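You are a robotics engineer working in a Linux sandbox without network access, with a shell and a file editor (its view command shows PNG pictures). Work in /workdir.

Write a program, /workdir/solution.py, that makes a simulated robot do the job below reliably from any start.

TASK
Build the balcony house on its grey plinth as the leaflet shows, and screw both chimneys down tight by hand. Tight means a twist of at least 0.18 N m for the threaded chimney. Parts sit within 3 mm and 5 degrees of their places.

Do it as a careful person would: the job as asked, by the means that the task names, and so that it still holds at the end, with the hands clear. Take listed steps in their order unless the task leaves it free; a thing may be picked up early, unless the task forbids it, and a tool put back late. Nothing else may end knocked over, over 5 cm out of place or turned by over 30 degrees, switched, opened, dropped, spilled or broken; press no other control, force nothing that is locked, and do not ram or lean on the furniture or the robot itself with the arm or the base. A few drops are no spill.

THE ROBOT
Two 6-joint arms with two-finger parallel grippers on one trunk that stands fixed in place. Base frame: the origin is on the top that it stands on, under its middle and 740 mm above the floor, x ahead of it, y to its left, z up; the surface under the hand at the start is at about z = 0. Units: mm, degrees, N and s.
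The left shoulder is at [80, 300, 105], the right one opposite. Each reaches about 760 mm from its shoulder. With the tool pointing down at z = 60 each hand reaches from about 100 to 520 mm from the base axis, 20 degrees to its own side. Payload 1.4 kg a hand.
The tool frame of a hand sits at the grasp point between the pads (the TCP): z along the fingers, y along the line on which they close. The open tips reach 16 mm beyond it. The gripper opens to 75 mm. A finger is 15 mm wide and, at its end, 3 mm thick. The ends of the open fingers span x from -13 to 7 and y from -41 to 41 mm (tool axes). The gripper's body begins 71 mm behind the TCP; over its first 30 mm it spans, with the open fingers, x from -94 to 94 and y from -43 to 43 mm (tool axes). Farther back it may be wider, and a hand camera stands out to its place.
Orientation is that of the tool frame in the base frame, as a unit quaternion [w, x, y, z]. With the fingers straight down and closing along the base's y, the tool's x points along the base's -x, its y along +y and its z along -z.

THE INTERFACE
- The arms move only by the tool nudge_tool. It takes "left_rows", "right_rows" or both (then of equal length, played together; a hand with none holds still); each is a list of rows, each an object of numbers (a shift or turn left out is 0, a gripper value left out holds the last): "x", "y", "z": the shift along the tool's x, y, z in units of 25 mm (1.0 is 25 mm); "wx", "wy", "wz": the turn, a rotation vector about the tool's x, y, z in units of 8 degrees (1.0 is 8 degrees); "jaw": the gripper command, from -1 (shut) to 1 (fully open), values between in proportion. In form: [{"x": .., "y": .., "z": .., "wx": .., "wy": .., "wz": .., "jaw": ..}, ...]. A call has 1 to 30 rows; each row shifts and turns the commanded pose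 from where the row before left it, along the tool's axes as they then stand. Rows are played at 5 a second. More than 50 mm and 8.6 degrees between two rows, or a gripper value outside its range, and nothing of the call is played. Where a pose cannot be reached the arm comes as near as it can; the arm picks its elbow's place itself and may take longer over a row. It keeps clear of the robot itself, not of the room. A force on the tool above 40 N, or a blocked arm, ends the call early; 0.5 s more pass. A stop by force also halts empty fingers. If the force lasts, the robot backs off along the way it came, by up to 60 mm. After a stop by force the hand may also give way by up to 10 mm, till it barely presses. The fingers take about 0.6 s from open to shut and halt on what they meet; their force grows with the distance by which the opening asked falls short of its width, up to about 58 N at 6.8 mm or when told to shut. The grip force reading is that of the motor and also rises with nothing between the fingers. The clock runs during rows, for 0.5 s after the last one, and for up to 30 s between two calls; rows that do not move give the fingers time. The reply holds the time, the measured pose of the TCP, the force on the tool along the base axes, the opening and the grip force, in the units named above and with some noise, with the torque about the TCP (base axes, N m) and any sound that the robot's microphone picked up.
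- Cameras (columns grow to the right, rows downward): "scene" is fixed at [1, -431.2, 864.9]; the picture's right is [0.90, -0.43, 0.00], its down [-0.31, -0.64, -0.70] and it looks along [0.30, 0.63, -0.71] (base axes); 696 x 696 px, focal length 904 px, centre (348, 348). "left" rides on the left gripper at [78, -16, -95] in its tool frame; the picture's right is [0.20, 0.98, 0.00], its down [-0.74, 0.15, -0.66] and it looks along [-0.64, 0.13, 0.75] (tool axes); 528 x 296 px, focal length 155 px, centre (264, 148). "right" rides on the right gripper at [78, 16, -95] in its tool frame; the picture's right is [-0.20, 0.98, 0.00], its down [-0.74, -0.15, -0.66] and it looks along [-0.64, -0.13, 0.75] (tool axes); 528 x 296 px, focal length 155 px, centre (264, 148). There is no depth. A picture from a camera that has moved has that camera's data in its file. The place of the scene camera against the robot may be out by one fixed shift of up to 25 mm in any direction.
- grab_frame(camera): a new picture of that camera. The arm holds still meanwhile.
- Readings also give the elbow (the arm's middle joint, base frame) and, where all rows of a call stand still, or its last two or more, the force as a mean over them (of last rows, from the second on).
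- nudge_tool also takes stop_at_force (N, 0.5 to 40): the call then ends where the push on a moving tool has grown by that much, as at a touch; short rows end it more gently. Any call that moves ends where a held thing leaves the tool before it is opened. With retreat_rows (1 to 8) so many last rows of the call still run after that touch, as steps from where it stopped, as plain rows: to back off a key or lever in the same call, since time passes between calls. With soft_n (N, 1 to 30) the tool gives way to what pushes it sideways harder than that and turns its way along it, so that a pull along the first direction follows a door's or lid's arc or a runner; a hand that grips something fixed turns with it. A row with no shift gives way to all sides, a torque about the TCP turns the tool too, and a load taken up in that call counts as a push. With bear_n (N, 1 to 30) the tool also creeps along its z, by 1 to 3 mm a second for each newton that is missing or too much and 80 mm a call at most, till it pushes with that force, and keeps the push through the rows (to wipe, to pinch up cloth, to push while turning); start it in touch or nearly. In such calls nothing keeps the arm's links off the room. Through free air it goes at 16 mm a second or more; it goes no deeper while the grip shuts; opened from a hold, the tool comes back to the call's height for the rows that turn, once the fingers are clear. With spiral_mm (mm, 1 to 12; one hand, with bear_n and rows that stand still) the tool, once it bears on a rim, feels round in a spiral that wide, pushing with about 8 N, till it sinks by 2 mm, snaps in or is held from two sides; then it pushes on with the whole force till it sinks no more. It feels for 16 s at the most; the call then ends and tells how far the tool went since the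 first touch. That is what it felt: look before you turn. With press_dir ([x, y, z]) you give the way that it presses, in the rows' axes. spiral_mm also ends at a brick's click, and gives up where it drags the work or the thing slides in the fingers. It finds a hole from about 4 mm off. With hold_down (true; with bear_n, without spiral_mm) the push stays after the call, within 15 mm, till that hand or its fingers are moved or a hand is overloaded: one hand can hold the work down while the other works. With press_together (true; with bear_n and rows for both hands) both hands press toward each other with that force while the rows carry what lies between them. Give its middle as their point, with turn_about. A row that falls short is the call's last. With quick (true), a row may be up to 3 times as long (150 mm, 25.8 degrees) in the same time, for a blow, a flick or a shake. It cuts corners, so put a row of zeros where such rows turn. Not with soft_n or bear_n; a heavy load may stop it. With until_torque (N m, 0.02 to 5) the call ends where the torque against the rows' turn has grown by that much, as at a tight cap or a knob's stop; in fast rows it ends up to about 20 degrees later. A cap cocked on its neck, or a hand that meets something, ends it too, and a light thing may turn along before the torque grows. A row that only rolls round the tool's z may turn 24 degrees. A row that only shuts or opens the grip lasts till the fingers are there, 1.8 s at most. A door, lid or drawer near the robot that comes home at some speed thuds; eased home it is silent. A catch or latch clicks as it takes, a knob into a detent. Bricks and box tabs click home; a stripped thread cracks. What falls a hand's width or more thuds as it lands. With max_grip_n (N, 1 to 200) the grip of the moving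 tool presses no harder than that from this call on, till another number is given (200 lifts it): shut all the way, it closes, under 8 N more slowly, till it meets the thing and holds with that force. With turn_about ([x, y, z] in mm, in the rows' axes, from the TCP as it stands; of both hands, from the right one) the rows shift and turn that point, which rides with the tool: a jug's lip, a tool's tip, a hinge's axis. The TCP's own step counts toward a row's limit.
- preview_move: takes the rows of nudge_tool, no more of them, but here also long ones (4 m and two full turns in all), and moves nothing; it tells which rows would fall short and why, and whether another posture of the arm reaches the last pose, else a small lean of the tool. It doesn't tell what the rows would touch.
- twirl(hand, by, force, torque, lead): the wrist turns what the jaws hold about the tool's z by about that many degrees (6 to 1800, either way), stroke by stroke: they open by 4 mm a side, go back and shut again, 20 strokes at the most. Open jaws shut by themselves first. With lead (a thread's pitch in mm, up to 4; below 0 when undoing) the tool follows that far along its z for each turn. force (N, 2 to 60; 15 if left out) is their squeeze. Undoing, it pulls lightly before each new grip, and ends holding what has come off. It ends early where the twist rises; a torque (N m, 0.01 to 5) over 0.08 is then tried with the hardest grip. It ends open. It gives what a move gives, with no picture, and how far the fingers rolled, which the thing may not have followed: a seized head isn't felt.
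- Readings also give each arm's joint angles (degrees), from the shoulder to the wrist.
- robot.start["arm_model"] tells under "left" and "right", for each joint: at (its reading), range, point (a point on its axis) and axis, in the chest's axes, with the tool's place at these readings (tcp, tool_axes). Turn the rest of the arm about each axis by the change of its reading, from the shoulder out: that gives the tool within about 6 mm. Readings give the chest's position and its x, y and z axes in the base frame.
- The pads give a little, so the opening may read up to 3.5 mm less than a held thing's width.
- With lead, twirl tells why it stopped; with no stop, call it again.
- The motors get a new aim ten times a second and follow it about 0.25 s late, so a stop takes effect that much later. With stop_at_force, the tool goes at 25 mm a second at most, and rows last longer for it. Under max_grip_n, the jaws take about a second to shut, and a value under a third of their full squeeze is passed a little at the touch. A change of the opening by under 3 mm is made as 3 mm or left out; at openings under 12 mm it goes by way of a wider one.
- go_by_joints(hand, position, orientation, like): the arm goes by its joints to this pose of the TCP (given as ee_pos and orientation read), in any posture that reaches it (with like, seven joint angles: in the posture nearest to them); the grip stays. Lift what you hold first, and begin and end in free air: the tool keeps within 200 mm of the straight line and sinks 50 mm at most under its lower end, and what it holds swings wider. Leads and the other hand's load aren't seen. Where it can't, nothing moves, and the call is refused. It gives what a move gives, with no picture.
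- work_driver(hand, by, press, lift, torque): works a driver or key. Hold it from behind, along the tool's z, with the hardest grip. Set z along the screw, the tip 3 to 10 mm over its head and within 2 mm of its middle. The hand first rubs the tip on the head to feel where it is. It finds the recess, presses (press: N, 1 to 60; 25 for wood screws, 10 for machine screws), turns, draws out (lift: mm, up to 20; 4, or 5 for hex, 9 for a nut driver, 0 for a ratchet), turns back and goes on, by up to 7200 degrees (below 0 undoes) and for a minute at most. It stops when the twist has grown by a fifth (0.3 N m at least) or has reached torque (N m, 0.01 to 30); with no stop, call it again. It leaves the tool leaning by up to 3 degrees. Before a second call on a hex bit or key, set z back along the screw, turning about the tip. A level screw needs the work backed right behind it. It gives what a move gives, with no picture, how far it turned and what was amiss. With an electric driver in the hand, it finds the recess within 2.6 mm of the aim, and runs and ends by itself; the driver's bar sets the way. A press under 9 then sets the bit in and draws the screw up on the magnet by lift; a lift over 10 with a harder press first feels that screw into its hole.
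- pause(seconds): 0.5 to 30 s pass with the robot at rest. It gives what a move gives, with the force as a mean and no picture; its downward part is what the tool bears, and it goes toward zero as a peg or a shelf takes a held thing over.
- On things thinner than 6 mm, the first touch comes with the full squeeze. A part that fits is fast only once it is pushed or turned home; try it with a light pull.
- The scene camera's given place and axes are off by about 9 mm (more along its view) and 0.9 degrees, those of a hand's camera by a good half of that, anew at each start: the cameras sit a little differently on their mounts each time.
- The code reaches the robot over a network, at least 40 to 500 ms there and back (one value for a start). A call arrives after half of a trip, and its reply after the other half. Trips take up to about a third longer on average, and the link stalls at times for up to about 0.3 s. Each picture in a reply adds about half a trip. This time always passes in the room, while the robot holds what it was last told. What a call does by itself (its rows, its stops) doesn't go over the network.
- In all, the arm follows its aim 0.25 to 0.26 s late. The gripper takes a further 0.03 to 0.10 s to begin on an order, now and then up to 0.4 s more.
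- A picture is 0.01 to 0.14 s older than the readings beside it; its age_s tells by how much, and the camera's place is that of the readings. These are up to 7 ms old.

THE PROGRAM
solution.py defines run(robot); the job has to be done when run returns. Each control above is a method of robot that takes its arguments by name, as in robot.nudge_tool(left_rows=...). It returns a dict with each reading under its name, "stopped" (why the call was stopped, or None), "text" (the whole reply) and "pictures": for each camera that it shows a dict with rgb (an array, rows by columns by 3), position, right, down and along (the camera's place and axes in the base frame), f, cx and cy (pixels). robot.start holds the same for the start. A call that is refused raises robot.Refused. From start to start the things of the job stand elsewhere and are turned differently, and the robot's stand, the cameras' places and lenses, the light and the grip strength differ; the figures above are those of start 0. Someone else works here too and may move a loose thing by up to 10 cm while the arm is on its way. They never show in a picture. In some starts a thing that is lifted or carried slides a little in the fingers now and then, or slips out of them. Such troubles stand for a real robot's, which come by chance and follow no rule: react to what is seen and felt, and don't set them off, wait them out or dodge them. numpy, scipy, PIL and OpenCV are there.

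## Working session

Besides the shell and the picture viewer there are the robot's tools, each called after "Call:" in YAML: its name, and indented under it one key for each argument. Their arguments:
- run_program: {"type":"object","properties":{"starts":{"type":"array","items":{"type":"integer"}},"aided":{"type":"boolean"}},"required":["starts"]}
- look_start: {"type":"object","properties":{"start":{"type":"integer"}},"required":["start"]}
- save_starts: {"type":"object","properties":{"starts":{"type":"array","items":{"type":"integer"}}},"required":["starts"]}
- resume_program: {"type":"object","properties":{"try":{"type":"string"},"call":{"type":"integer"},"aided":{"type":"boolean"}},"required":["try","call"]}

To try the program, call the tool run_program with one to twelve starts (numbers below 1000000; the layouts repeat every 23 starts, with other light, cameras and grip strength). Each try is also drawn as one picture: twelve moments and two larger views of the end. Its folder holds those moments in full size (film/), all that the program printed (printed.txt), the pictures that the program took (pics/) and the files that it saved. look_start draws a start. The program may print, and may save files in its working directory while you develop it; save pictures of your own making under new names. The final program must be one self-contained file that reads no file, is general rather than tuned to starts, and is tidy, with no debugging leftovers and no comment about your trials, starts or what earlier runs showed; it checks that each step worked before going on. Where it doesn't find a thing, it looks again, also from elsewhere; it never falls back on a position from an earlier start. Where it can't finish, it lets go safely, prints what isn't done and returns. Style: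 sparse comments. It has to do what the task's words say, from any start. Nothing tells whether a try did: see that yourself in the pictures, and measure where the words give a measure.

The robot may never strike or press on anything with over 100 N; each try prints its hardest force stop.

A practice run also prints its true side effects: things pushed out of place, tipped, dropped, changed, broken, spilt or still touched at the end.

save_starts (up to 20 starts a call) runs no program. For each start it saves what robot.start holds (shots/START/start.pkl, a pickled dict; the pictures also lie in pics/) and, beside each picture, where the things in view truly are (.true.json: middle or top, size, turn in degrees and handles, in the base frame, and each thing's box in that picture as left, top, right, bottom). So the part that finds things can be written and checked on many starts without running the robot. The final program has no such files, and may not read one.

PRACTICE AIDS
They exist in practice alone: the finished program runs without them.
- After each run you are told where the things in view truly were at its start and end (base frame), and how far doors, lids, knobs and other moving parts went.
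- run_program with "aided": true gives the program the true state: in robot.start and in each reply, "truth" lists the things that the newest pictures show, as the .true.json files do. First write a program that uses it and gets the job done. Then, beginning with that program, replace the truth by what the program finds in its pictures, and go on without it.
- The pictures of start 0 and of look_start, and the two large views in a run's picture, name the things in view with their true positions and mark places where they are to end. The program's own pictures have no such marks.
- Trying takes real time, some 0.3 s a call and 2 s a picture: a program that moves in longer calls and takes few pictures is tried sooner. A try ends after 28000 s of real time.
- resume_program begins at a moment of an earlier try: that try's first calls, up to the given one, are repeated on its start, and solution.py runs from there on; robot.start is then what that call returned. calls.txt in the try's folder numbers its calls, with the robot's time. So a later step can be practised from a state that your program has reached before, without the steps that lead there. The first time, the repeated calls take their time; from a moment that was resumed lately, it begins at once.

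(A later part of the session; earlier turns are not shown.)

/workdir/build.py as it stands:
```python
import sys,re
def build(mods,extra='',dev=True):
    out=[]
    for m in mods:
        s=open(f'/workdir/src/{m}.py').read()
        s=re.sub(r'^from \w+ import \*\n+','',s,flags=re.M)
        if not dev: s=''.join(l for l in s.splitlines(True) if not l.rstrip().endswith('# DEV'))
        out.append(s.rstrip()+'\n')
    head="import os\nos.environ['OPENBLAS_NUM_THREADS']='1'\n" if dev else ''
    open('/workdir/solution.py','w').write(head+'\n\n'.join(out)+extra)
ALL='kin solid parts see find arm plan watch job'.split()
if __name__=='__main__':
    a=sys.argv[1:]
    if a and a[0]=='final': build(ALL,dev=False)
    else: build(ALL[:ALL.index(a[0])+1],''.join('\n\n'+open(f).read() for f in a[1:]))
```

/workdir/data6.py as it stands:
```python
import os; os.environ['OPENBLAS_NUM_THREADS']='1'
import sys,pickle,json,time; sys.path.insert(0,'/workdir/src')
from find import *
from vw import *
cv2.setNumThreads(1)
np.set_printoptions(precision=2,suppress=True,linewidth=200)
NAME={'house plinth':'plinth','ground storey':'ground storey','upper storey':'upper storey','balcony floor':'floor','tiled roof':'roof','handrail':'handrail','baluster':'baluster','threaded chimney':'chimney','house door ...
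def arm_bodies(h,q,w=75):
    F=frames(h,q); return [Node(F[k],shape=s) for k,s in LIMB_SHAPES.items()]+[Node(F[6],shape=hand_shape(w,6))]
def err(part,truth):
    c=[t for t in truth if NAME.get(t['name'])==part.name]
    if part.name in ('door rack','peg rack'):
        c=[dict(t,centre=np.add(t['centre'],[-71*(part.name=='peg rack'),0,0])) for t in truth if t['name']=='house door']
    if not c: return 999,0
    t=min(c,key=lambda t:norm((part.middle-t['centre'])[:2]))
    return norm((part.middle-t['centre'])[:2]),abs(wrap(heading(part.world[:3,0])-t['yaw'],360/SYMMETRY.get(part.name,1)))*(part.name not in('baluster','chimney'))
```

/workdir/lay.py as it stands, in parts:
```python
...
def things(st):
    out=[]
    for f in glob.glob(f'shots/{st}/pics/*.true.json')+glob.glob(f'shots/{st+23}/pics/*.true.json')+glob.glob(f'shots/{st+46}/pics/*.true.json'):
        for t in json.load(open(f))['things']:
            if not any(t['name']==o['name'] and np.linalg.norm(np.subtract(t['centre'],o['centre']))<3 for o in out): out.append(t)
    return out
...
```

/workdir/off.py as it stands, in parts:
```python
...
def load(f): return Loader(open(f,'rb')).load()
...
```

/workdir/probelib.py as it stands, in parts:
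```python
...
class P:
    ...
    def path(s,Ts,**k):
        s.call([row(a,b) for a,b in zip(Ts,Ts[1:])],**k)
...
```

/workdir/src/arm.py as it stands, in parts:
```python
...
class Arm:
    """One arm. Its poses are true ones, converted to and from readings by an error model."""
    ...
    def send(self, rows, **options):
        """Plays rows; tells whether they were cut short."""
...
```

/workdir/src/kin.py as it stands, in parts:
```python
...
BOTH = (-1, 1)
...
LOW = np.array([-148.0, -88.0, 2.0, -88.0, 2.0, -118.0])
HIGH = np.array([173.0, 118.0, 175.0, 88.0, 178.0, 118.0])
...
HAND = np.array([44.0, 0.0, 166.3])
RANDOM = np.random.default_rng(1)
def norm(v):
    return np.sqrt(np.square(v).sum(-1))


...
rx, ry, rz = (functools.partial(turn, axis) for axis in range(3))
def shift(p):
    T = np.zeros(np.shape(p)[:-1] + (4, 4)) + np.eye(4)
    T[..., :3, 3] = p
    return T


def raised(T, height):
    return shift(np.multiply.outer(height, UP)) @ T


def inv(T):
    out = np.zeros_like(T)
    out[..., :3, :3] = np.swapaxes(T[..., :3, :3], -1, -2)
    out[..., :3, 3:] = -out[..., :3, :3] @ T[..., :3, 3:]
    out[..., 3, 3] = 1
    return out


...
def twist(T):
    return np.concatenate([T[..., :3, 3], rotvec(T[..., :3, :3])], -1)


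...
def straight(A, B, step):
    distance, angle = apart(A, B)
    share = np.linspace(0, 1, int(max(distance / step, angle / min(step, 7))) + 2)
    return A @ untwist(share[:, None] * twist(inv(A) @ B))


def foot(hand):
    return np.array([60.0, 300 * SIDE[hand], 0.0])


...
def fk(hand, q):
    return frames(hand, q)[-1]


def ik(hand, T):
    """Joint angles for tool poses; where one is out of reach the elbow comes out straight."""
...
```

```bash
cd /workdir; grep -v '^     [a-z]' runs/015_start2/log.txt | tr -s ' ' | cut -c1-200 | grep -E 'LEG|SETBACK|drag|calibrated|stroke|END|FINAL|stock' | head -90
```

```text
[66 156s cpu22] calibrated 25 [ 0.83 13873.92] [] rms [0.16 0.17 0.22 0.06 0.06 0.04]
[66 156s cpu23] drag planned [11.36 25.86]
[79 184s cpu23] dragged [ 1.42 1.69 -0.5 0.14 -0.53 0.21] 8.7
[83 187s cpu24] LEG ground storey left [224.73 533.65] pinch [-42. 1.65 54. ] lean 0.0 [ 1. 30.24 0. ]
[106 222s cpu25] LEG ground storey left final pinch [-42. 1.65 54. ] lean 63.0 [ 0. 15.94 0. ]
[140 270s cpu26] LEG door left final pinch [ 0. 0. 56.] lean 56.0 [ 0. 16.92 0. ]
[185 326s cpu28] LEG floor left [239.87 423.03] pinch [ 0. -37.5 14.6] lean 7.0 [ 1. 30.5 0. ]
[206 357s cpu28] LEG floor left final pinch [ 0. -37.5 17.2] lean 28.0 [ 0. 16.41 0. ]
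[240 402s cpu30] LEG upper storey left final pinch [-60. 1.65 40. ] lean 49.0 [ 0. 17.52 0. ]
[275 452s cpu32] LEG shutter left final pinch [ 0. 0. 56.] lean 49.0 [ 0. 16.34 0. ]
[312 499s cpu33] LEG shutter left final pinch [ 0. 0. 56.] lean 63.0 [ 0. 17.89 0. ]
[342 536s cpu35] LEG baluster left final pinch [ 0. 0. 22.] lean 0.0 [ 0. 14.72 0. ]
[370 573s cpu38] LEG baluster left final pinch [ 0. 0. 22.] lean 7.0 [ 0. 15.08 0. ]
[404 611s cpu40] LEG baluster left final pinch [ 0. 0. 22.] lean 28.0 [ 0. 16.12 0. ]
[455 675s cpu45] LEG baluster left final pinch [ 0. 0. 22.] lean 28.0 [ 0. 15.69 0. ]
[493 726s cpu48] LEG handrail left final pinch [0. 0. 8.] lean 7.0 [ 0. 14.91 0. ]
[509 753s cpu51] SETBACK the handrail has slid in the fingers, or the house has moved
[510 753s cpu51] SETBACK found no place to put the handrail down
[525 777s cpu51] LEG handrail left final pinch [0. 0. 8.] lean 7.0 [ 0. 14.51 0. ]
[559 823s cpu55] LEG roof left final pinch [ 0. 0. 32.] lean 42.0 [ 0. 16.71 0. ]
[596 871s cpu58] LEG chimney left final pinch [ 0. 0. 20.] lean 42.0 [ 0. 13.61 0. ]
[630 916s cpu61] stroke 62.33 22.9 [0.04] [ 0.39 0.19 -0.51]
[635 927s cpu61] stroke 151.89 22.6 [0.04 0.06] [ 0.4 -0.2 1.09]
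[640 938s cpu61] stroke 241.79 22.9 [0.04 0.06 0.01] [ 0.1 -1.35 0.69]
[644 948s cpu61] stroke 330.8 22.9 [0.04 0.06 0.01 0.02] [ 0.38 -0.36 -1.72]
[648 958s cpu61] stroke 419.52 22.9 [0.04 0.06 0.01 0.02 0.05] [-0.31 0.01 0.75]
[652 967s cpu61] stroke 508.52 22.9 [0.04 0.06 0.01 0.02 0.05 0.07] [ 0.26 -0.21 -0.89]
[663 984s cpu62] stroke 553.42 22.9 [0.04] [0.04 0.57 0.42]
[668 995s cpu62] stroke 643.08 22.9 [0.04 0.06] [ 0.52 0.34 -0.16]
[672 1005s cpu62] stroke 731.04 22.9 [0.04 0.06 0.01] [-0.76 0.7 0.75]
[676 1014s cpu62] stroke 819.24 22.6 [0.04 0.06 0.01 0.01] [ 0.14 -1.13 1.69]
[681 1024s cpu62] stroke 908.43 22.9 [0.04 0.06 0.01 0.01 0.07] [ 0.11 -0.12 0.88]
[685 1034s cpu62] stroke 997.27 22.6 [0.04 0.06 0.01 0.01 0.07 0.02] [-0.08 -1.27 1.6 ]
[694 1048s cpu63] stroke 1043.45 22.9 [0.02] [-0.8 -0.7 -1.47]
[698 1057s cpu63] stroke 1132.58 22.9 [0.02 0.04] [-0.12 0.31 -2.41]
[702 1068s cpu63] stroke 1221.66 22.9 [0.02 0.04 0.01] [-0.8 -0.33 0.62]
[706 1077s cpu63] stroke 1310.19 22.9 [0.02 0.04 0.01 0.03] [ 0.41 -0.41 -0.12]
[710 1086s cpu63] stroke 1398.39 22.9 [0.02 0.04 0.01 0.03 0.07] [-0.29 0.82 -1.81]
[719 1099s cpu63] stroke 1450.66 22.9 [ 0.01 0.03 0.07 -0.09 0.23 0.13 0.33 0.42] [ 0.36 0.7 -0.6 ]
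[723 1102s cpu63] LEG chimney left final pinch [ 0. 0. 20.] lean 42.0 [ 0. 13.52 0. ]
[764 1159s cpu70] stroke 76.16 22.9 [0.04] [ 0.2 -0.76 0.4 ]
[769 1169s cpu70] stroke 164.92 22.9 [0.04 0.05] [-0.22 -1.25 0.24]
[773 1179s cpu70] stroke 253.92 22.9 [0.04 0.05 0.02] [ 0.46 -1.65 -0. ]
[778 1189s cpu70] stroke 343.02 22.9 [0.04 0.05 0.02 0.05] [ 0.3 -1.39 0.61]
[782 1200s cpu70] stroke 432.42 22.9 [0.04 0.05 0.02 0.05 0.07] [ 0.43 -0.5 -1.86]
[786 1211s cpu70] stroke 520.8 22.9 [0.04 0.05 0.02 0.05 0.07 0.04] [ 0.34 -0.49 -0.02]
[796 1225s cpu71] stroke 566.69 22.9 [0.04] [ 0.15 -1.36 -0.56]
[801 1237s cpu71] stroke 656.39 22.9 [0.04 0.02] [ 0.16 -0.73 -0.17]
[805 1246s cpu71] stroke 745.07 22.9 [0.04 0.02 0.07] [ 0.47 -0.93 0.17]
[809 1256s cpu71] stroke 833.78 22.9 [0.04 0.02 0.07 0.07] [ 0.37 0.14 -1.96]
[814 1268s cpu71] stroke 922.93 22.9 [0.04 0.02 0.07 0.07 0.03] [ 0.25 -0.11 0.38]
[818 1276s cpu71] stroke 1010.96 22.9 [0.04 0.02 0.07 0.07 0.03 0.08] [ 0.42 0.64 -3.41]
[833 1295s cpu71] stroke 1057.78 22.9 [0.03] [ 0.09 0.29 -0.05]
[838 1306s cpu71] stroke 1147.17 22.9 [0.03 0.06] [ 0.52 -0.58 0.46]
[843 1316s cpu71] stroke 1236.77 22.9 [0.03 0.06 0.05] [ 0.38 -1.43 -0.16]
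[848 1328s cpu71] stroke 1326.08 22.9 [0.03 0.06 0.05 0.08] [-0.04 -1.21 -0.58]
[852 1337s cpu71] stroke 1414.55 22.9 [0.03 0.06 0.05 0.08 0.07] [ 0.45 -0.54 -1.11]
[861 1350s cpu72] stroke 1461.22 22.9 [ 0.05 0.08 0.07 -0.12 0.12 0.17 0.41 0.5 ] [ 1.62 2.43 -0.93]
[874 1383s cpu73] FINAL pli [ 0. 0. 106.] 0 t0 | gro [ 1.1 29. 55. ] 0 t0 | flo [ 0.5 5. 99. ] 0 t0 | upp [ 1.1 29. 133. ] 0 t0 | roo [ -0.3 29. 187. ] -180 t0 | doo [ 0.2 13.5 57. ] 0 t0 | shu [-28.8
[875 1388s cpu73] END [] ['VmHWM:\t 218560 kB\n']
```

View /workdir/start0/pics/000_scene.png

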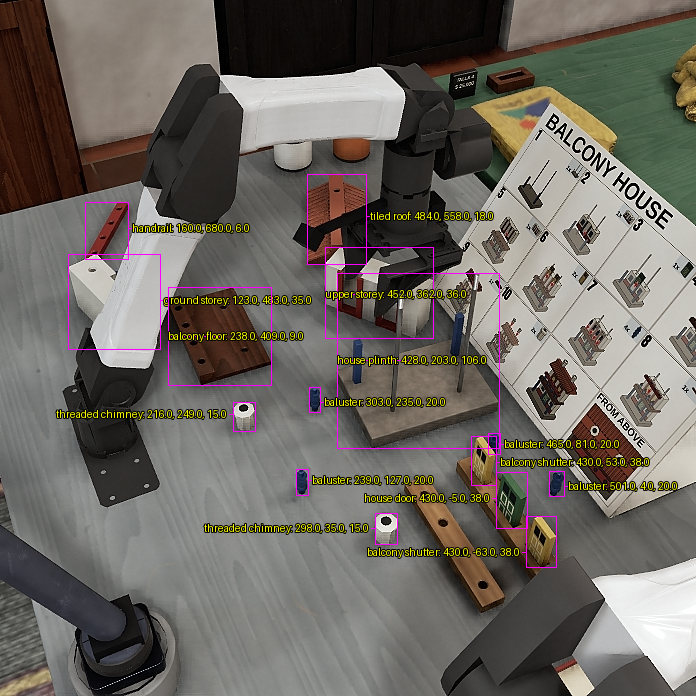

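```bash
cd /workdir; ls runs/015_start2 | grep -v '^s_\|^ck_' ; ls runs/015_start2/film; ls runs; cat lastpics.py; cat vw.py
```

```text
calls.txt
film
film.png
log.txt
moves.pkl
pics
printed.txt
solution.py
00_0s.png
01_245s.png
02_483s.png
03_596s.png
04_713s.png
05_824s.png
06_902s.png
07_1037s.png
08_1123s.png
09_1145s.png
10_1280s.png
11_1389s.png
003_start2
004_start2
005_start2
006_start0
006_start1
006_start14
006_start16
006_start4
006_start5
007_start16
008_start15
008_start4
009_start0
009_start18
009_start4
010_start4
011_start0
011_start18
011_start4
011_start7
012_start7
013_start7
014_start0
015_start1
015_start11
015_start16
015_start18
015_start19
015_start2
015_start21
015_start22
015_start3
015_start5
015_start7
015_start8
import sys,glob,cv2
from vw import mont
ims=[];lab=[]
for a in sys.argv[1:]:
    d,_,c=a.partition(':'); f=sorted(glob.glob(f'runs/{d}/pics/*_scene.png'),key=lambda f:int(f.split('/')[-1].split('_')[0]))
    ims.append(cv2.imread(f[int(c or -1)])[...,::-1]); lab.append(a)
mont(ims,min(3,len(ims)),'v/a.png',1.0 if len(ims)<3 else 0.8,lab)
import cv2, numpy as np
def mont(ims, cols, path, scale=1.0, labels=None):
    ims=[cv2.resize(np.ascontiguousarray(i),None,fx=scale,fy=scale,interpolation=cv2.INTER_CUBIC if scale>1 else cv2.INTER_AREA) if scale!=1 else i.copy() for i in ims]
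    h=max(i.shape[0] for i in ims); w=max(i.shape[1] for i in ims)
    rows=(len(ims)+cols-1)//cols
    M=np.zeros((rows*h,cols*w,3),np.uint8)
    for k,i in enumerate(ims):
        i=np.ascontiguousarray(i)
        if labels: cv2.putText(i,str(labels[k]),(3,14),0,0.5,(255,255,0),1)
        M[k//cols*h:k//cols*h+i.shape[0],k%cols*w:k%cols*w+i.shape[1]]=i
    cv2.imwrite(path,M[...,::-1])
def overlay(view, outlines, k=3, pad=12, size=None, gamma=0.8, dots=True):
    uv=[o.pixels()[0] for o in outlines if o.view is view and len(o.points)]
    if not uv: uv=[np.array([[0,0],view.size],float)]
    uv=np.concatenate(uv); lo=uv.min(0)-pad; hi=uv.max(0)+pad
    if size: k=min(size[0]/(hi-lo)[0],size[1]/(hi-lo)[1],9); c=(lo+hi)/2; lo=c-np.array(size)/k/2; wh=size
    else: wh=tuple(((hi-lo)*k).astype(int))
    M=np.array([[k,0,(0.5-lo[0])*k-0.5],[0,k,(0.5-lo[1])*k-0.5]])
    im=(255*(cv2.warpAffine(view.rgb,M,wh,flags=cv2.INTER_CUBIC)/255)**gamma).astype(np.uint8)
    if dots:
        for p in (uv-lo)*k-0.5: cv2.circle(im,(int(p[0]*8),int(p[1]*8)),7,(0,255,0),-1,cv2.LINE_AA,3)
    return im
```

```bash
cd /workdir; cat lay.py | head -40; python - <<'E'
from lay import things
import numpy as np
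K={'house plinth','ground storey','upper storey','balcony floor','tiled roof','handrail','baluster','threaded chimney','house door','balcony shutter'}
for st in range(23):
    T=things(st)
    door=[t for t in T if t['name']=='house door']
    pl=[t for t in T if t['name']=='house plinth'][0]
    ys=[t['centre'][1] for t in T if t['name'] in K]
    o=[t for t in T if t['name'] not in K]
    print(st,'door',door[0]['centre'][:2] if door else None,'pl',pl['centre'][:2],'kit y',min(ys),max(ys),'| others:',' '.join(f"{t['name'][:9]}({t['centre'][0]:.0f},{t['centre'][1]:.0f})" for t in o)[:260])
E
```

```text
import json,glob,pickle,numpy as np,cv2,sys
sys.path.insert(0,'src')
from kin import *
from vw import mont
def things(st):
    out=[]
    for f in glob.glob(f'shots/{st}/pics/*.true.json')+glob.glob(f'shots/{st+23}/pics/*.true.json')+glob.glob(f'shots/{st+46}/pics/*.true.json'):
        for t in json.load(open(f))['things']:
            if not any(t['name']==o['name'] and np.linalg.norm(np.subtract(t['centre'],o['centre']))<3 for o in out): out.append(t)
    return out
COL={'house plinth':(150,150,150),'ground storey':(255,120,120),'upper storey':(255,255,255),'balcony floor':(140,80,40),'tiled roof':(230,110,50),'handrail':(255,0,0),'baluster':(60,90,255),'threaded chimney':(255,255,255),'house door':(0,200,0),'balcony shutter':(255,230,0)}
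def draw(st):
    k=0.3; im=np.zeros((int(900*k),int(1650*k),3),np.uint8)+30
    px=lambda p:(int((800-p[1])*k*8),int((820-p[0])*k*8))
    for s in (300,-300):
        for r in (40,300,500): cv2.circle(im,px((60,s)),int(r*k*8),(70,70,70),1,16,3)
    for t in things(st):
        c=np.array([[1,1],[1,-1],[-1,-1],[-1,1]])*np.array(t['size'][:2])/2
        P=c@rz(t['yaw'])[:2,:2].T+t['centre'][:2]
        cv2.polylines(im,[np.array([px(p) for p in P])],True,COL.get(t['name'],(0,160,160)),1,16,3)
        if t['name'] in COL: cv2.line(im,px(P[1]),px(P[2]),COL[t['name']],2,16,3)
    sc=pickle.load(open(f'shots/{st}/start.pkl','rb'))['pictures']['scene']
    cv2.circle(im,px(sc['position']),30,(255,0,255),1,16,3)
    return im
if __name__=='__main__':
    mont([draw(s) for s in range(12)],3,'v/a.png',labels=list(range(12)))
    mont([draw(s) for s in range(12,23)],3,'v/b.png',labels=list(range(12,23)))
0 door [430.0, -5.0] pl [428.0, 203.0] kit y -63.0 680.0 | others: bus bumpe(407,-286)
1 door [430.0, -405.0] pl [384.0, -216.0] kit y -494.0 185.0 | others: lacquer t(490,345)
2 door [430.0, -105.0] pl [363.0, 122.0] kit y -163.0 497.0 | others: bus roof(380,-305)
3 door [430.0, -405.0] pl [365.0, -190.0] kit y -494.0 252.0 | others: lacquer t(490,345)
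4 door [430.0, -405.0] pl [412.0, -196.0] kit y -463.0 216.0 | others: lacquer t(490,345)
5 door [430.0, -5.0] pl [399.0, 206.0] kit y -63.0 606.0 | others: bus bumpe(407,-286)
6 door [430.0, -5.0] pl [408.0, 184.0] kit y -63.0 670.0 | others: bus bumpe(407,-286)
7 door [430.0, -405.0] pl [378.0, -181.0] kit y -514.0 269.0 | others: lacquer t(490,345)
8 door [430.0, -5.0] pl [412.0, 193.0] kit y -124.0 684.0 | others: bus bumpe(407,-286)
9 door [430.0, -5.0] pl [432.0, 205.0] kit y -122.0 576.0 | others: bus bumpe(407,-286)
10 door [430.0, -105.0] pl [433.0, 87.0] kit y -163.0 534.0 | others: bus roof(380,-305)
11 door [430.0, -5.0] pl [395.0, 221.0] kit y -83.0 590.0 | others: bus bumpe(407,-286)
12 door [430.0, -405.0] pl [373.0, -220.0] kit y -463.0 248.0 | others: lacquer t(490,345)
13 door [430.0, -405.0] pl [412.0, -198.0] kit y -499.0 234.0 | others: lacquer t(490,345)
14 door [430.0, -5.0] pl [368.0, 197.0] kit y -123.0 606.0 | others: bus bumpe(407,-286)
15 door [430.0, -405.0] pl [338.0, -190.0] kit y -463.0 199.0 | others: lacquer t(490,345)
16 door [430.0, -405.0] pl [423.0, -189.0] kit y -470.0 286.0 | others: lacquer t(490,345) lacquer t(590,330)
17 door [430.0, -105.0] pl [385.0, 102.0] kit y -207.0 468.0 | others: bus roof(380,-305)
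18 door [430.0, -105.0] pl [353.0, 82.0] kit y -163.0 522.0 | others: bus roof(380,-305)
19 door [430.0, -405.0] pl [445.0, -217.0] kit y -520.0 269.0 | others: bus bonne(222,-605)
20 door [430.0, -5.0] pl [402.0, 219.0] kit y -63.0 659.0 | others: bus bumpe(407,-286)
21 door [430.0, -5.0] pl [413.0, 201.0] kit y -130.0 596.0 | others: bus bumpe(407,-286)
22 door [430.0, -105.0] pl [425.0, 123.0] kit y -164.0 531.0 | others: bus roof(380,-305)
```

```bash
cd /workdir; for s in 2 11 18 19 21 22; do echo "== $s"; grep -v '^     [a-z]' runs/015_start$s/log.txt | tr -s ' ' | awk '/LEG chimney.*final/{p=1} /gauge|SETBACK/{p=0} p' | grep -E 'TRUE|lower|twisted' | sed 's/plinth.*//' | cut -c1-150; done
```

```text
== 2
[615 896s cpu59] TRUE rel [-0.67 2.19 10.49] -23.0 tilt 0 est [ 0.18 0.26 10.92] 
[616 898s cpu59] lower -2.5 [-0.31 0.51 9.64] [-0.28 -1.51 -0.09] [ 0.1 -0.2 2.4]
[616 898s cpu59] TRUE rel [-1.08 1.27 7.49] -23.0 tilt 1 est [-0.43 0.13 7.28] 
[617 900s cpu59] twisted 9.64 6.27
[617 900s cpu59] TRUE rel [-0.4 -0.63 4.49] -10.0 tilt 0 est [ 4.03 -0.32 3.95] 
[621 904s cpu61] TRUE rel [-0.4 -0.63 4.49] -10.0 tilt 0 est [-0.1 -0.9 4.63] 
[747 1132s cpu66] TRUE rel [-0.35 -0.66 12.49] 112.0 tilt 1 est [-0.17 0.2 11.87] 
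[748 1134s cpu66] lower -2.5 [-0.11 -0.21 6.06] [-0.32 -0.43 -0.03] [0.4 1.4 4.5]
[748 1134s cpu66] TRUE rel [0.15 0.2 4.49] 113.0 tilt 0 est [ 0.22 -0.14 3.61] 
[749 1136s cpu66] twisted 6.06 5.32
[749 1136s cpu66] TRUE rel [0.05 0.21 4.49] 115.0 tilt 0 est [ 7.59 -2.67 3.01] 
[753 1142s cpu69] TRUE rel [0.05 0.21 4.49] 115.0 tilt 0 est [-0.49 0.79 4.33] 
== 11
[579 700s cpu81] TRUE rel [-1.08 0.31 11.49] 157.0 tilt 1 est [-0.17 0.14 11.25] 
[580 702s cpu81] lower -2.5 [ 1.07 -0.02 9.5 ] [-0.14 -1.58 -0.18] [-0.7 0.1 2.7]
[580 702s cpu81] TRUE rel [-0.31 0.94 7.49] 157.0 tilt 2 est [1.18 0.89 7.16] 
[581 703s cpu81] twisted 9.5 6.24
[581 703s cpu81] TRUE rel [ 0.59 -0.33 4.49] 170.0 tilt 0 est [ 4.2 -3.09 3.86] 
[586 707s cpu84] TRUE rel [ 0.59 -0.33 4.49] 170.0 tilt 0 est [ 0.88 -0.21 4.4 ] 
[718 906s cpu89] TRUE rel [-0.84 -0.52 11.49] -157.0 tilt 1 est [-0.12 -0.1 10.89] 
[719 908s cpu89] lower -2.5 [ 0.59 -0.14 6.34] [ 0.08 -0.55 -0.13] [ 2. -0.6 2.3]
[719 908s cpu89] TRUE rel [ 0.48 -0.76 4.49] -158.0 tilt 0 est [0.68 0.3 3.9 ] 
[720 909s cpu89] twisted 6.34 6.11
[720 909s cpu89] TRUE rel [ 0.61 -0.14 4.49] -155.0 tilt 0 est [ 3.02 -2.25 3.73] 
[724 913s cpu91] TRUE rel [ 0.61 -0.14 4.49] -155.0 tilt 0 est [ 0.1 -0.37 4.72] 
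== 18
[614 754s cpu66] TRUE rel [-0.44 0.43 11.49] 113.0 tilt 0 est [-0.53 -0.18 11.56] 
[615 756s cpu66] lower -2.5 [-0.26 -0.22 6.44] [-0.51 -0.81 -0.05] [-0.2 0.6 3.3]
[615 756s cpu66] TRUE rel [-0.44 0.43 4.49] 112.0 tilt 0 est [ 0.31 -0.2 4.05] 
[616 758s cpu66] twisted 6.44 6.44
[616 758s cpu66] TRUE rel [-0.66 0.07 4.49] 116.0 tilt 0 est [ 3.13 -2.91 4.06] 
[620 761s cpu68] TRUE rel [-0.66 0.07 4.49] 115.0 tilt 0 est [ 0.43 -0.59 4.56] 
[748 963s cpu73] TRUE rel [-1.94 0.46 12.49] -113.0 tilt 1 est [-0.13 0.39 11.91] 
[749 964s cpu73] lower -2.5 [ 0.61 -1. 6.22] [-0.95 -0.97 -0.13] [ 1.6 -0.7 2. ]
[749 964s cpu73] TRUE rel [-0.07 -0.26 4.49] -113.0 tilt 0 est [1.44 0.36 3.87] 
[750 966s cpu73] twisted 6.22 6.69
[750 966s cpu73] TRUE rel [-0.02 -0.11 4.49] -110.0 tilt 0 est [-9.29 -8.85 4.12] 
[755 970s cpu75] TRUE rel [-0.02 -0.11 4.49] -110.0 tilt 0 est [1.29 0.12 3.96] 
== 19
[653 783s cpu54] TRUE rel [-0.58 1.11 11.49] -112.0 tilt 1 est [-0.25 0.41 11.73] 
[654 784s cpu54] lower -2.5 [-1.05 -0.35 6.86] [ 0.18 -0.89 0.21] [-0.1 1.6 4.2]
[654 784s cpu54] TRUE rel [0.03 0.32 4.49] -111.0 tilt 0 est [ 0.81 -0.55 4.47] 
[655 786s cpu54] twisted 6.86 6.57
[655 786s cpu54] TRUE rel [-0.28 0.68 4.49] -109.0 tilt 0 est [1.81 2.25 4.23] 
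[660 790s cpu55] TRUE rel [-0.28 0.68 4.49] -109.0 tilt 0 est [ 1.49 -0.64 4.47] 
[801 1001s cpu60] TRUE rel [-0.53 0.75 10.49] 68.0 tilt 0 est [ 0.2 -0.36 11.07] 
[802 1003s cpu60] lower -2.5 [ 3.46 -0.34 10.53] [ 0.42 -1.45 -0.3 ] [0. 0. 2.8]
[802 1003s cpu60] TRUE rel [-2.03 4.46 8.49] 68.0 tilt 2 est [-1.08 3.62 8.15] 
[803 1004s cpu60] twisted 10.53 10.03
[803 1004s cpu60] TRUE rel [-4.44 2.41 8.49] 93.0 tilt 4 est [-2.65 2. 7.75] 
[807 1007s cpu60] TRUE rel [-4.44 2.41 8.49] 93.0 tilt 4 est [-2.13 1.44 8.9 ] 
== 21
[572 702s cpu53] TRUE rel [ 1.18 0.72 11.49] -22.0 tilt 1 est [ 0.39 0.32 11.04] 
[573 704s cpu53] lower -2.5 [0.77 0.91 7.04] [-0.1 -1.58 -0. ] [0.7 0.1 3. ]
[573 704s cpu53] TRUE rel [ 0.5 -1.16 4.49] -22.0 tilt 0 est [-1.32 -0.43 4.73] 
[574 705s cpu53] twisted 7.04 6.46
[574 705s cpu53] TRUE rel [0.16 0.69 4.49] -20.0 tilt 0 est [-1.12 2.14 4.14] 
[578 709s cpu55] TRUE rel [0.16 0.69 4.49] -20.0 tilt 0 est [0.08 0.3 4.84] 
[727 929s cpu61] TRUE rel [ 0.52 -1.16 10.49] -158.0 tilt 0 est [ 0.36 -0.42 11.06] 
[728 931s cpu61] lower -2.5 [ 2.24 -2.56 10.45] [-0.92 -1.71 -0.21] [ 0.1 -0.8 2. ]
[728 931s cpu61] TRUE rel [-1.95 2.57 8.49] -158.0 tilt 2 est [-0.8 3.71 8.2 ] 
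[729 932s cpu61] twisted 10.45 9.95
[729 932s cpu61] TRUE rel [-4.31 0.47 8.49] -132.0 tilt 3 est [-3.08 1.32 7.81] 
[733 936s cpu63] TRUE rel [-4.31 0.47 8.49] -132.0 tilt 3 est [-3.52 1.76 8.11] 
== 22
[639 1031s cpu74] TRUE rel [ 0.96 -0.06 11.49] 23.0 tilt 0 est [ 0.39 -0.28 11.73] 
[640 1032s cpu74] lower -2.5 [-0.9 0.27 6.78] [-0.26 -0.99 -0.16] [ 0.4 -0.5 3.5]
[640 1032s cpu74] TRUE rel [-0.39 -0.47 4.49] 23.0 tilt 0 est [-0.53 -0.56 4.37] 
[641 1034s cpu74] twisted 6.78 6.34
[641 1034s cpu74] TRUE rel [-0.47 0.38 4.49] 26.0 tilt 0 est [5.79 4.53 4.03] 
[645 1040s cpu76] TRUE rel [-0.47 0.38 4.49] 26.0 tilt 0 est [-0.37 -1.19 4.79] 
[769 1285s cpu84] TRUE rel [ 0.05 0.21 10.49] 113.0 tilt 0 est [-0.33 -0.15 10.69] 
[770 1287s cpu84] lower -2.5 [ 0.09 -0.54 6.51] [-0.53 -0.91 -0.1 ] [1.2 0.4 3. ]
[770 1287s cpu84] TRUE rel [0.05 0.21 4.49] 113.0 tilt 0 est [ 0.65 -0.3 4.12] 
[771 1289s cpu84] twisted 6.51 6.08
[771 1289s cpu84] TRUE rel [ 0.41 -0.37 4.49] 115.0 tilt 0 est [ 3.89 -2.58 3.71] 
[775 1295s cpu86] TRUE rel [ 0.41 -0.37 4.49] 115.0 tilt 0 est [-0.74 0.08 4.16] 
```

```bash
cd /workdir; ls runs/015_start19/s_*holdchim* runs/015_start21/s_*holdchim* runs/015_start2/s_*holdchim*
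```

```text
runs/015_start19/s_0645_holdchimney.jpg
runs/015_start19/s_0649_holdchimney.jpg
runs/015_start19/s_0652_holdchimney.jpg
runs/015_start19/s_0659_holdchimney.jpg
runs/015_start19/s_0789_holdchimney.jpg
runs/015_start19/s_0792_holdchimney.jpg
runs/015_start19/s_0795_holdchimney.jpg
runs/015_start19/s_0806_holdchimney.jpg
runs/015_start2/s_0606_holdchimney.jpg
runs/015_start2/s_0609_holdchimney.jpg
runs/015_start2/s_0612_holdchimney.jpg
runs/015_start2/s_0620_holdchimney.jpg
runs/015_start2/s_0735_holdchimney.jpg
runs/015_start2/s_0739_holdchimney.jpg
runs/015_start2/s_0743_holdchimney.jpg
runs/015_start2/s_0752_holdchimney.jpg
runs/015_start21/s_0559_holdchimney.jpg
runs/015_start21/s_0562_holdchimney.jpg
runs/015_start21/s_0565_holdchimney.jpg
runs/015_start21/s_0577_holdchimney.jpg
runs/015_start21/s_0713_holdchimney.jpg
runs/015_start21/s_0716_holdchimney.jpg
runs/015_start21/s_0720_holdchimney.jpg
runs/015_start21/s_0732_holdchimney.jpg
```

```bash
cd /workdir; python - <<'E'
import pickle,numpy as np,sys
sys.path.insert(0,'src')
from kin import *
np.set_printoptions(precision=2,suppress=True,linewidth=200,sign=' ')
for s,a,b in ((19,786,803),(21,710,729),(2,603,617)):
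    M=pickle.load(open(f'runs/015_start{s}/moves.pkl','rb')); prev=None
    for m in M:
        if a<=m[0]<=b:
            print(m[0],m[2],'dq',m[4]-prev[4],'miss',m[4]-m[3],'lead',m[5],(fk(m[1],m[4])-fk(m[1],m[3]))[:3,3])
        prev=m
    print()
E
```

```text
786 2 dq [ 0.04  1.56  4.64 -6.89 -0.02  1.69] miss [-0.18  0.08 -0.05  0.32 -0.32 -0.47] lead [ 0.21  0.22  0.35 -0.62  0.51  0.72] [-0.23  0.58  0.27]
787 1 dq [-0.06  0.01  0.1  -0.1  -0.03  0.32] miss [-0.24  0.09  0.05  0.22 -0.35 -0.15] lead [ 0.27  0.21  0.25 -0.52  0.54  0.4 ] [-0.53  0.78 -0.13]
788 6 dq [  0.44  -4.88 -14.96  20.08   0.14   0.89] miss [ 0.13 -0.25  1.21 -0.44  0.09  0.48] lead [ 0.07 -0.05 -1.51  0.74  0.16 -0.23] [-2.55  2.79 -5.11]
790 17 dq [ 45.14  26.77 -53.43  -4.43  26.16  56.74] miss [-0.08  0.2  -1.41  0.91  0.38 -0.45] lead [ 0.28  0.1   1.11 -0.61 -0.63  0.7 ] [ 0.23 -1.94  5.44]
793 3 dq [-0.26 -0.56  4.72 -3.43 -1.07  0.94] miss [ 0.08  0.75 -1.05  1.16  0.47  0.08] lead [-0.21 -1.05  1.35 -1.46 -0.72  0.17] [-0.05 -0.8  -0.65]
796 1 dq [-0.1  -0.74  1.65 -1.47 -0.42 -0.05] miss [ 0.14 -0.17  0.27 -0.16 -0.08  0.03] lead [-0.34 -0.13  0.03 -0.14 -0.17 -0.09] [-0.54  1.16 -0.27]
797 1 dq [-0.44  0.02  0.06 -0.04 -0.28  0.02] miss [-0.22 -0.15  0.33 -0.2  -0.36  0.04] lead [ 0.02  0.31 -0.63  0.34  0.33 -0.15] [-0.38 -0.36 -0.57]
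798 1 dq [ 0.02 -0.02 -0.01  0.02  0.01  0.02] miss [-0.2  -0.17  0.32 -0.18 -0.35  0.06] lead [ 0.07  0.45 -0.86  0.43  0.36 -0.11] [-0.48 -0.26 -0.47]
799 1 dq [ 0.  0.  0.  0.  0.  0.] miss [-0.2  -0.17  0.32 -0.18 -0.35  0.06] lead [ 0.15  0.58 -1.09  0.51  0.41 -0.05] [-0.48 -0.26 -0.47]
800 1 dq [ 0.11  0.01 -0.01 -0.    0.04 -0.02] miss [-0.09 -0.16  0.31 -0.18 -0.31  0.04] lead [ 0.11  0.71 -1.31  0.59  0.42  0.04] [-0.48  0.34 -0.47]
801 1 dq [ 0.01  0.03 -0.04  0.04 -0.14 -0.07] miss [-0.08 -0.12  0.27 -0.14 -0.45 -0.03] lead [ 0.18  0.79 -1.5   0.63  0.6   0.17] [-0.48  0.74 -0.47]
802 4 dq [ 0.1  -0.81  2.26 -3.02  0.21  0.39] miss [-0.12  0.01 -1.69  0.12 -0.24  0.35] lead [ 0.31 -0.31  1.99 -0.42  0.49 -0.17] [  3.51   0.19  10.49]
803 5 dq [ -5.18   6.38  -7.7   11.22 -17.67 -27.49] miss [ 0.07 -2.13  1.35 -2.86 -0.54  0.71] lead [-0.27  2.43 -1.65  3.16  0.29 -0.96] [  2.28   2.04  10.01]

710 1 dq [-0.15 -0.06  0.33 -0.05 -0.11 -0.22] miss [-0.54  0.13 -0.12  0.24 -0.01 -1.03] lead [-0.52 -0.06  0.06  0.57  0.12 -0.67] [ 1.31  1.76  0.09]
711 1 dq [-0.09 -0.2   0.21 -0.01  0.07 -0.1 ] miss [-0.63 -0.07  0.08  0.23  0.06 -1.13] lead [-0.42  0.14 -0.15  0.58  0.04 -0.57] [ 0.71  2.36 -0.31]
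712 5 dq [ -0.1   -4.45 -15.46  20.35   0.05  -0.35] miss [-0.04  0.26  0.38 -0.22  0.06 -0.28] lead [-0.16 -0.56 -0.68  0.52 -0.02  0.03] [-0.42  0.37 -2.6 ]
714 19 dq [ 23.79  14.23 -42.37  -6.89  51.48  92.15] miss [ 0.04 -0.26 -0.28  0.4  -0.08  0.02] lead [-0.24  0.56  0.58 -0.7   0.33 -0.27] [-1.61  0.39  2.29]
717 2 dq [-0.36 -0.16  3.38 -2.28 -0.07 -0.18] miss [ 0.14  0.5  -0.54  0.54  0.43  0.29] lead [-0.34 -0.8   0.84 -0.84 -0.68 -0.54] [ 0.44 -0.07 -0.53]
718 1 dq [-0.36  0.03 -0.04 -0.04 -0.24 -0.28] miss [-0.22  0.53 -0.58  0.5   0.19  0.01] lead [-0.4  -0.91  0.84 -0.73 -0.71 -0.59] [ 1.44  1.33 -0.43]
721 1 dq [ 0.35 -0.59  1.27 -0.91  0.16  0.13] miss [-0.18  0.03 -0.02  0.08 -0.16 -0.11] lead [ 0.38 -0.33  0.32 -0.38  0.41  0.36] [ 0.19  0.74 -0.22]
722 1 dq [ 0.6  -0.26  0.38 -0.37  0.56  0.22] miss [ 0.08 -0.23  0.36 -0.29  0.4   0.11] lead [ 0.12 -0.07 -0.06 -0.01 -0.15  0.14] [ 0.01  0.69 -0.22]
723 1 dq [ 0.14 -0.08  0.09  0.01  0.05  0.  ] miss [ 0.22 -0.31  0.45 -0.28  0.45  0.11] lead [ 0.11  0.11 -0.3   0.05 -0.12  0.24] [-0.69  0.29 -0.32]
724 1 dq [ 0.  0.  0.  0.  0.  0.] miss [ 0.22 -0.31  0.45 -0.28  0.45  0.11] lead [ 0.09  0.29 -0.54  0.1  -0.13  0.23] [-0.69  0.29 -0.32]
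725 1 dq [-0.01  0.02 -0.01 -0.   -0.01 -0.01] miss [ 0.21 -0.3   0.44 -0.28  0.45  0.1 ] lead [ 0.08  0.45 -0.76  0.16 -0.14  0.22] [-0.59  0.29 -0.32]
726 1 dq [ 0.  0.  0.  0.  0.  0.] miss [ 0.21 -0.3   0.44 -0.28  0.45  0.1 ] lead [ 0.06  0.62 -0.99  0.22 -0.15  0.2 ] [-0.59  0.29 -0.32]
727 1 dq [ 0.02  0.    0.02 -0.02  0.01  0.01] miss [ 0.23 -0.29  0.46 -0.3   0.46  0.11] lead [ 0.02  0.77 -1.23  0.3  -0.18  0.17] [-0.59  0.19 -0.42]
728 4 dq [-0.37 -1.1   2.58 -3.32 -0.4  -0.13] miss [-0.16 -0.39 -1.14 -0.43  0.05 -0.04] lead [ 0.05  0.1   1.44  0.13 -0.29  0.07] [ 3.26 -0.6  10.66]
729 5 dq [ 6.79  5.36 -5.88  8.86 19.91 27.05] miss [ 0.02 -1.61  0.52 -2.05  0.7  -0.31] lead [ 0.18  1.91 -0.82  2.35 -0.45  0.56] [  2.84   0.28  10.19]

603 1 dq [ 0.16 -0.03  0.29 -0.21 -0.17 -0.39] miss [ 0.11  0.25  0.56 -1.09  0.17 -0.4 ] lead [ 0.46 -0.39 -0.27  1.37  0.3   0.49] [ 0.38 -0.31 -2.13]
604 1 dq [ 0.2   0.04 -0.04  0.06  0.28  0.12] miss [ 0.31  0.3   0.52 -1.03  0.44 -0.28] lead [ 0.26 -0.43 -0.23  1.31  0.02  0.37] [ 0.18 -0.41 -2.03]
605 6 dq [ -0.33  -5.69 -14.62  21.    -0.25  -0.38] miss [ 0.11  0.08  1.2  -0.44  0.    0.02] lead [-0.27 -0.38 -1.5   0.74 -0.17 -0.19] [-1.68  2.63 -7.16]
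607 12 dq [-46.78  16.   -45.47  21.69 -24.45 -29.82] miss [-0.2  -0.82  0.25 -0.42 -0.33 -0.01] lead [-0.    1.12 -0.55  0.72  0.08 -0.24] [-1.11  0.6   3.91]
610 3 dq [ 0.1   0.36  2.61 -1.56  0.24  0.1 ] miss [-0.04  0.43 -1.07  0.99 -0.21  0.29] lead [-0.02 -0.31  1.37 -1.29  0.36 -0.54] [-0.53 -0.46  2.24]
613 1 dq [ 0.16 -0.09  2.08 -1.8   0.47 -0.15] miss [ 0.06  0.29  0.44 -0.45  0.14  0.2 ] lead [-0.08 -0.59 -0.14  0.15  0.11 -0.45] [ 1.27 -0.56 -3.46]
614 1 dq [-0.01  0.09 -0.16  0.18 -0.07 -0.11] miss [-0.04  0.38  0.29 -0.26  0.07  0.09] lead [-0.02 -0.68 -0.59  0.56 -0.17 -0.34] [ 1.34 -0.12 -3.36]
615 1 dq [ 0.12 -0.43 -0.08  0.03  0.01 -0.29] miss [ 0.1  -0.05  0.21 -0.24  0.08 -0.19] lead [-0.09 -0.25 -0.51  0.54 -0.28 -0.06] [ 0.22 -0.28 -0.56]
616 4 dq [-0.   -1.74  2.99 -2.7   0.1  -0.01] miss [ 0.05 -0.79 -0.9   0.18  0.18 -0.21] lead [-0.16  0.49  1.2  -0.48 -0.43  0.34] [-0.34  0.57  9.9 ]
617 5 dq [ 8.18  2.9  -2.03  2.8  20.2  22.5 ] miss [ 0.44 -1.23  0.6  -1.97 -0.82 -3.37] lead [-0.24  1.53 -0.9   2.27  1.07  3.62] [ 0.8  -3.45  6.71]
```

```bash
cd /workdir; sed -n '3,4p;795,803p' runs/015_start19/calls.txt | cut -c1-420; ls runs/006_start0 | head -20; python - <<'E'
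import pickle
L=pickle.load(open('/workdir/runs/006_start0/log_left.pkl','rb')); print(len(L),type(L[0]),[type(x) for x in L[0]] if not isinstance(L[0],dict) else L[0].keys())
E
cat an5.py | head -40
```

```text
3 3.3 s nudge_tool
4 4.3 s nudge_tool
795 995.7 s grab_frame
796 997.2 s nudge_tool
797 998.2 s nudge_tool
798 999.0 s nudge_tool
799 999.8 s nudge_tool
800 1000.6 s nudge_tool
801 1001.4 s nudge_tool
802 1002.8 s nudge_tool
803 1004.4 s nudge_tool
calls.txt
film
film.png
fit.pkl
log_left.pkl
log_right.pkl
pics
printed.txt
shots_left.pkl
shots_right.pkl
solution.py
57 <class 'dict'> dict_keys(['cmd', 'T', 'q', 'n', 'F', 'M', 't', 'real'])
from data6 import *
def aligned(st):
    V,B=load(st); out,BT=pickle.load(open(f'runs/006_start{st}/fit.pkl','rb'))
    for v,o in zip(V,out):
        v.node.put(o['C'],[2,2,2,.3,.3,.3]); v.ag=o['ag'][0]
        if v.cam!='scene': v.robot_bodies=[Node(inv(MOUNT[v.cam]),v.node,None,hand_shape(75,6))]
    for b,(k,T) in zip(B,BT): b.T=T
    d=[b for b in B if b.kind=='door'][0]
    for k,dx in (('door rack',0),('peg rack',-71)):
        B.append(Node(pose(rz(-90),[d.T[0,3]+dx,d.T[1,3],0]),None,[1]*6,SHAPES[k])); B[-1].kind=k
    return V,B
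def grey(v):
    uv=np.stack(np.meshgrid(np.arange(3,v.size[0],6),np.arange(3,v.size[1],6)),-1).reshape(-1,2)+.5
    r=v.rays(uv); p=v.eye-r*(v.eye[2]/np.minimum(r[:,2:],-1e-3))
    ok=(p[:,0]>50)&(p[:,0]<540)&(abs(p[:,1])<650)&(cast(v.eye,r,v.robot_bodies)[1]==0)
    c=np.log(lookup(v.rgb,uv[ok])+8.)
    if len(c)<30: return None
    m=np.median(c,0)
    for k in range(3):
        d=c-m; w=np.exp(-(d.std(1)/0.04)**2-(d.mean(1)/0.35)**2)+1e-9; m=w@c/w.sum()
    return m
if __name__=='__main__':
    X=[];Y=[]
    for st in (0,1,4,5,14,16):
        V,B=aligned(st); gs={}
        for v in V:
            g=grey(v)
            if g is None or v.ag<0.74: continue
            gs.setdefault(v.cam,[]).append(g)
            uv=np.random.rand(12000,2)*v.size
            P=[cast(v.eye,v.rays(uv+d),B+v.robot_bodies) for d in ((0,0),(1,.5),(-1,.5),(0,-1))]
            r=v.rays(uv); p=v.eye-r*(v.eye[2]/np.minimum(r[:,2:],-1e-3)); pl=[b for b in B if b.kind=='plinth'][0].T[1,3]
            ok=np.all([q[1]==P[0][1] for q in P],0)&((P[0][1]>0)|((p[:,0]>170)&(p[:,0]<520)&(abs(p[:,1]-pl-50)<280)))
            X.append(np.log(lookup(v.rgb,uv[ok])+8.)-g); Y.append(P[0][1][ok])
        print(st,{k:(np.exp(np.mean(g,0)).round(),np.std(np.array(g)@OPPONENT.T,0).round(3)) for k,g in gs.items()})
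    X=np.concatenate(X)@OPPONENT.T; Y=np.concatenate(Y); np.savez('col.npz',X=X,Y=Y)
    N='NOTHING WHITE STONE STEEL BLUE RED BROWN CLAY GREEN YELLOW WOOD DARK PAPER ROBOT'.split()
    im=np.zeros((700,1900,3),np.uint8)+20
    COL=[(90,90,90),(255,255,255),(200,0,200),(0,200,200),(60,90,255),(255,0,0),(130,70,30),(255,130,60),(0,220,0),(255,255,0),(160,160,60),(60,60,120),(0,0,0),(0,0,0)]
    for k,n in enumerate(N):
```

```bash
cd /workdir; cat > probe8.py <<'E'
import pickle
def run(robot):
    arm = Arm(robot, "left"); L = []
    cmd = [fk("left", arm.q)]
    def go(Ts, tag):
        aims = np.array([cmd[0], *Ts])
        steps = twist(inv(aims[:-1]) @ aims[1:]) / (25, 25, 25, 8, 8, 8)
        rows = [dict(zip(("x", "y", "z", "wx", "wy", "wz"), s)) for s in steps.tolist()]
        q0 = arm.q; cut = arm.send(rows); cmd[0] = aims[-1]
        L.append(dict(tag=tag, cmd=ik("left", aims), q0=q0, q=arm.q, cut=cut, F=arm.force, J=arm.reply["left_joint angles"] if "left_joint angles" in arm.reply else None))
    def line(T, step, tag): go(straight(cmd[0], T, step)[1:], tag)
    line(raised(cmd[0], 50), 20, "up")
    for k in range(22):
        while True:
            T = shift(arm.foot) @ rz(RANDOM.uniform(25, 75)) @ shift((RANDOM.uniform(180, 440), 0, RANDOM.uniform(125, 290))) @ rz(RANDOM.uniform(-60, 60)) @ ry(180 - RANDOM.uniform(0, 62))
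            q = ik("left", raised(T, np.array([0, -50])))
            if (q > LOW + 12).all() and (q < HIGH - 4).all() and q[0, 2] > 35 and norm((T @ shift(-HAND))[:2, 3] - arm.foot[:2]) > 110: break
        q0 = ik("left", cmd[0]); go(fk("left", np.linspace(q0, q[0], int(norm(q[0] - q0) / 4) + 3)[1:]), "travel")
        for dz, step in ((-11, 8), (-3, 8), (-14, 4), (0, 4), (15, 8), (-7, 8)):
            line(raised(cmd[0], dz), step, f"z{dz}")
        q0 = ik("left", cmd[0]); s = RANDOM.choice(BOTH, 6)
        for d in (3, 3.4, 3.8, 2.8, 1.8, 0.8, -0.2):
            go(fk("left", np.linspace(ik("left", cmd[0]), q0 + s * d, 3)[1:]), f"j{d}")
    pickle.dump(L, open("fr.pkl", "wb"))
E
python build.py arm probe8.py
```

```text
(no output)
```

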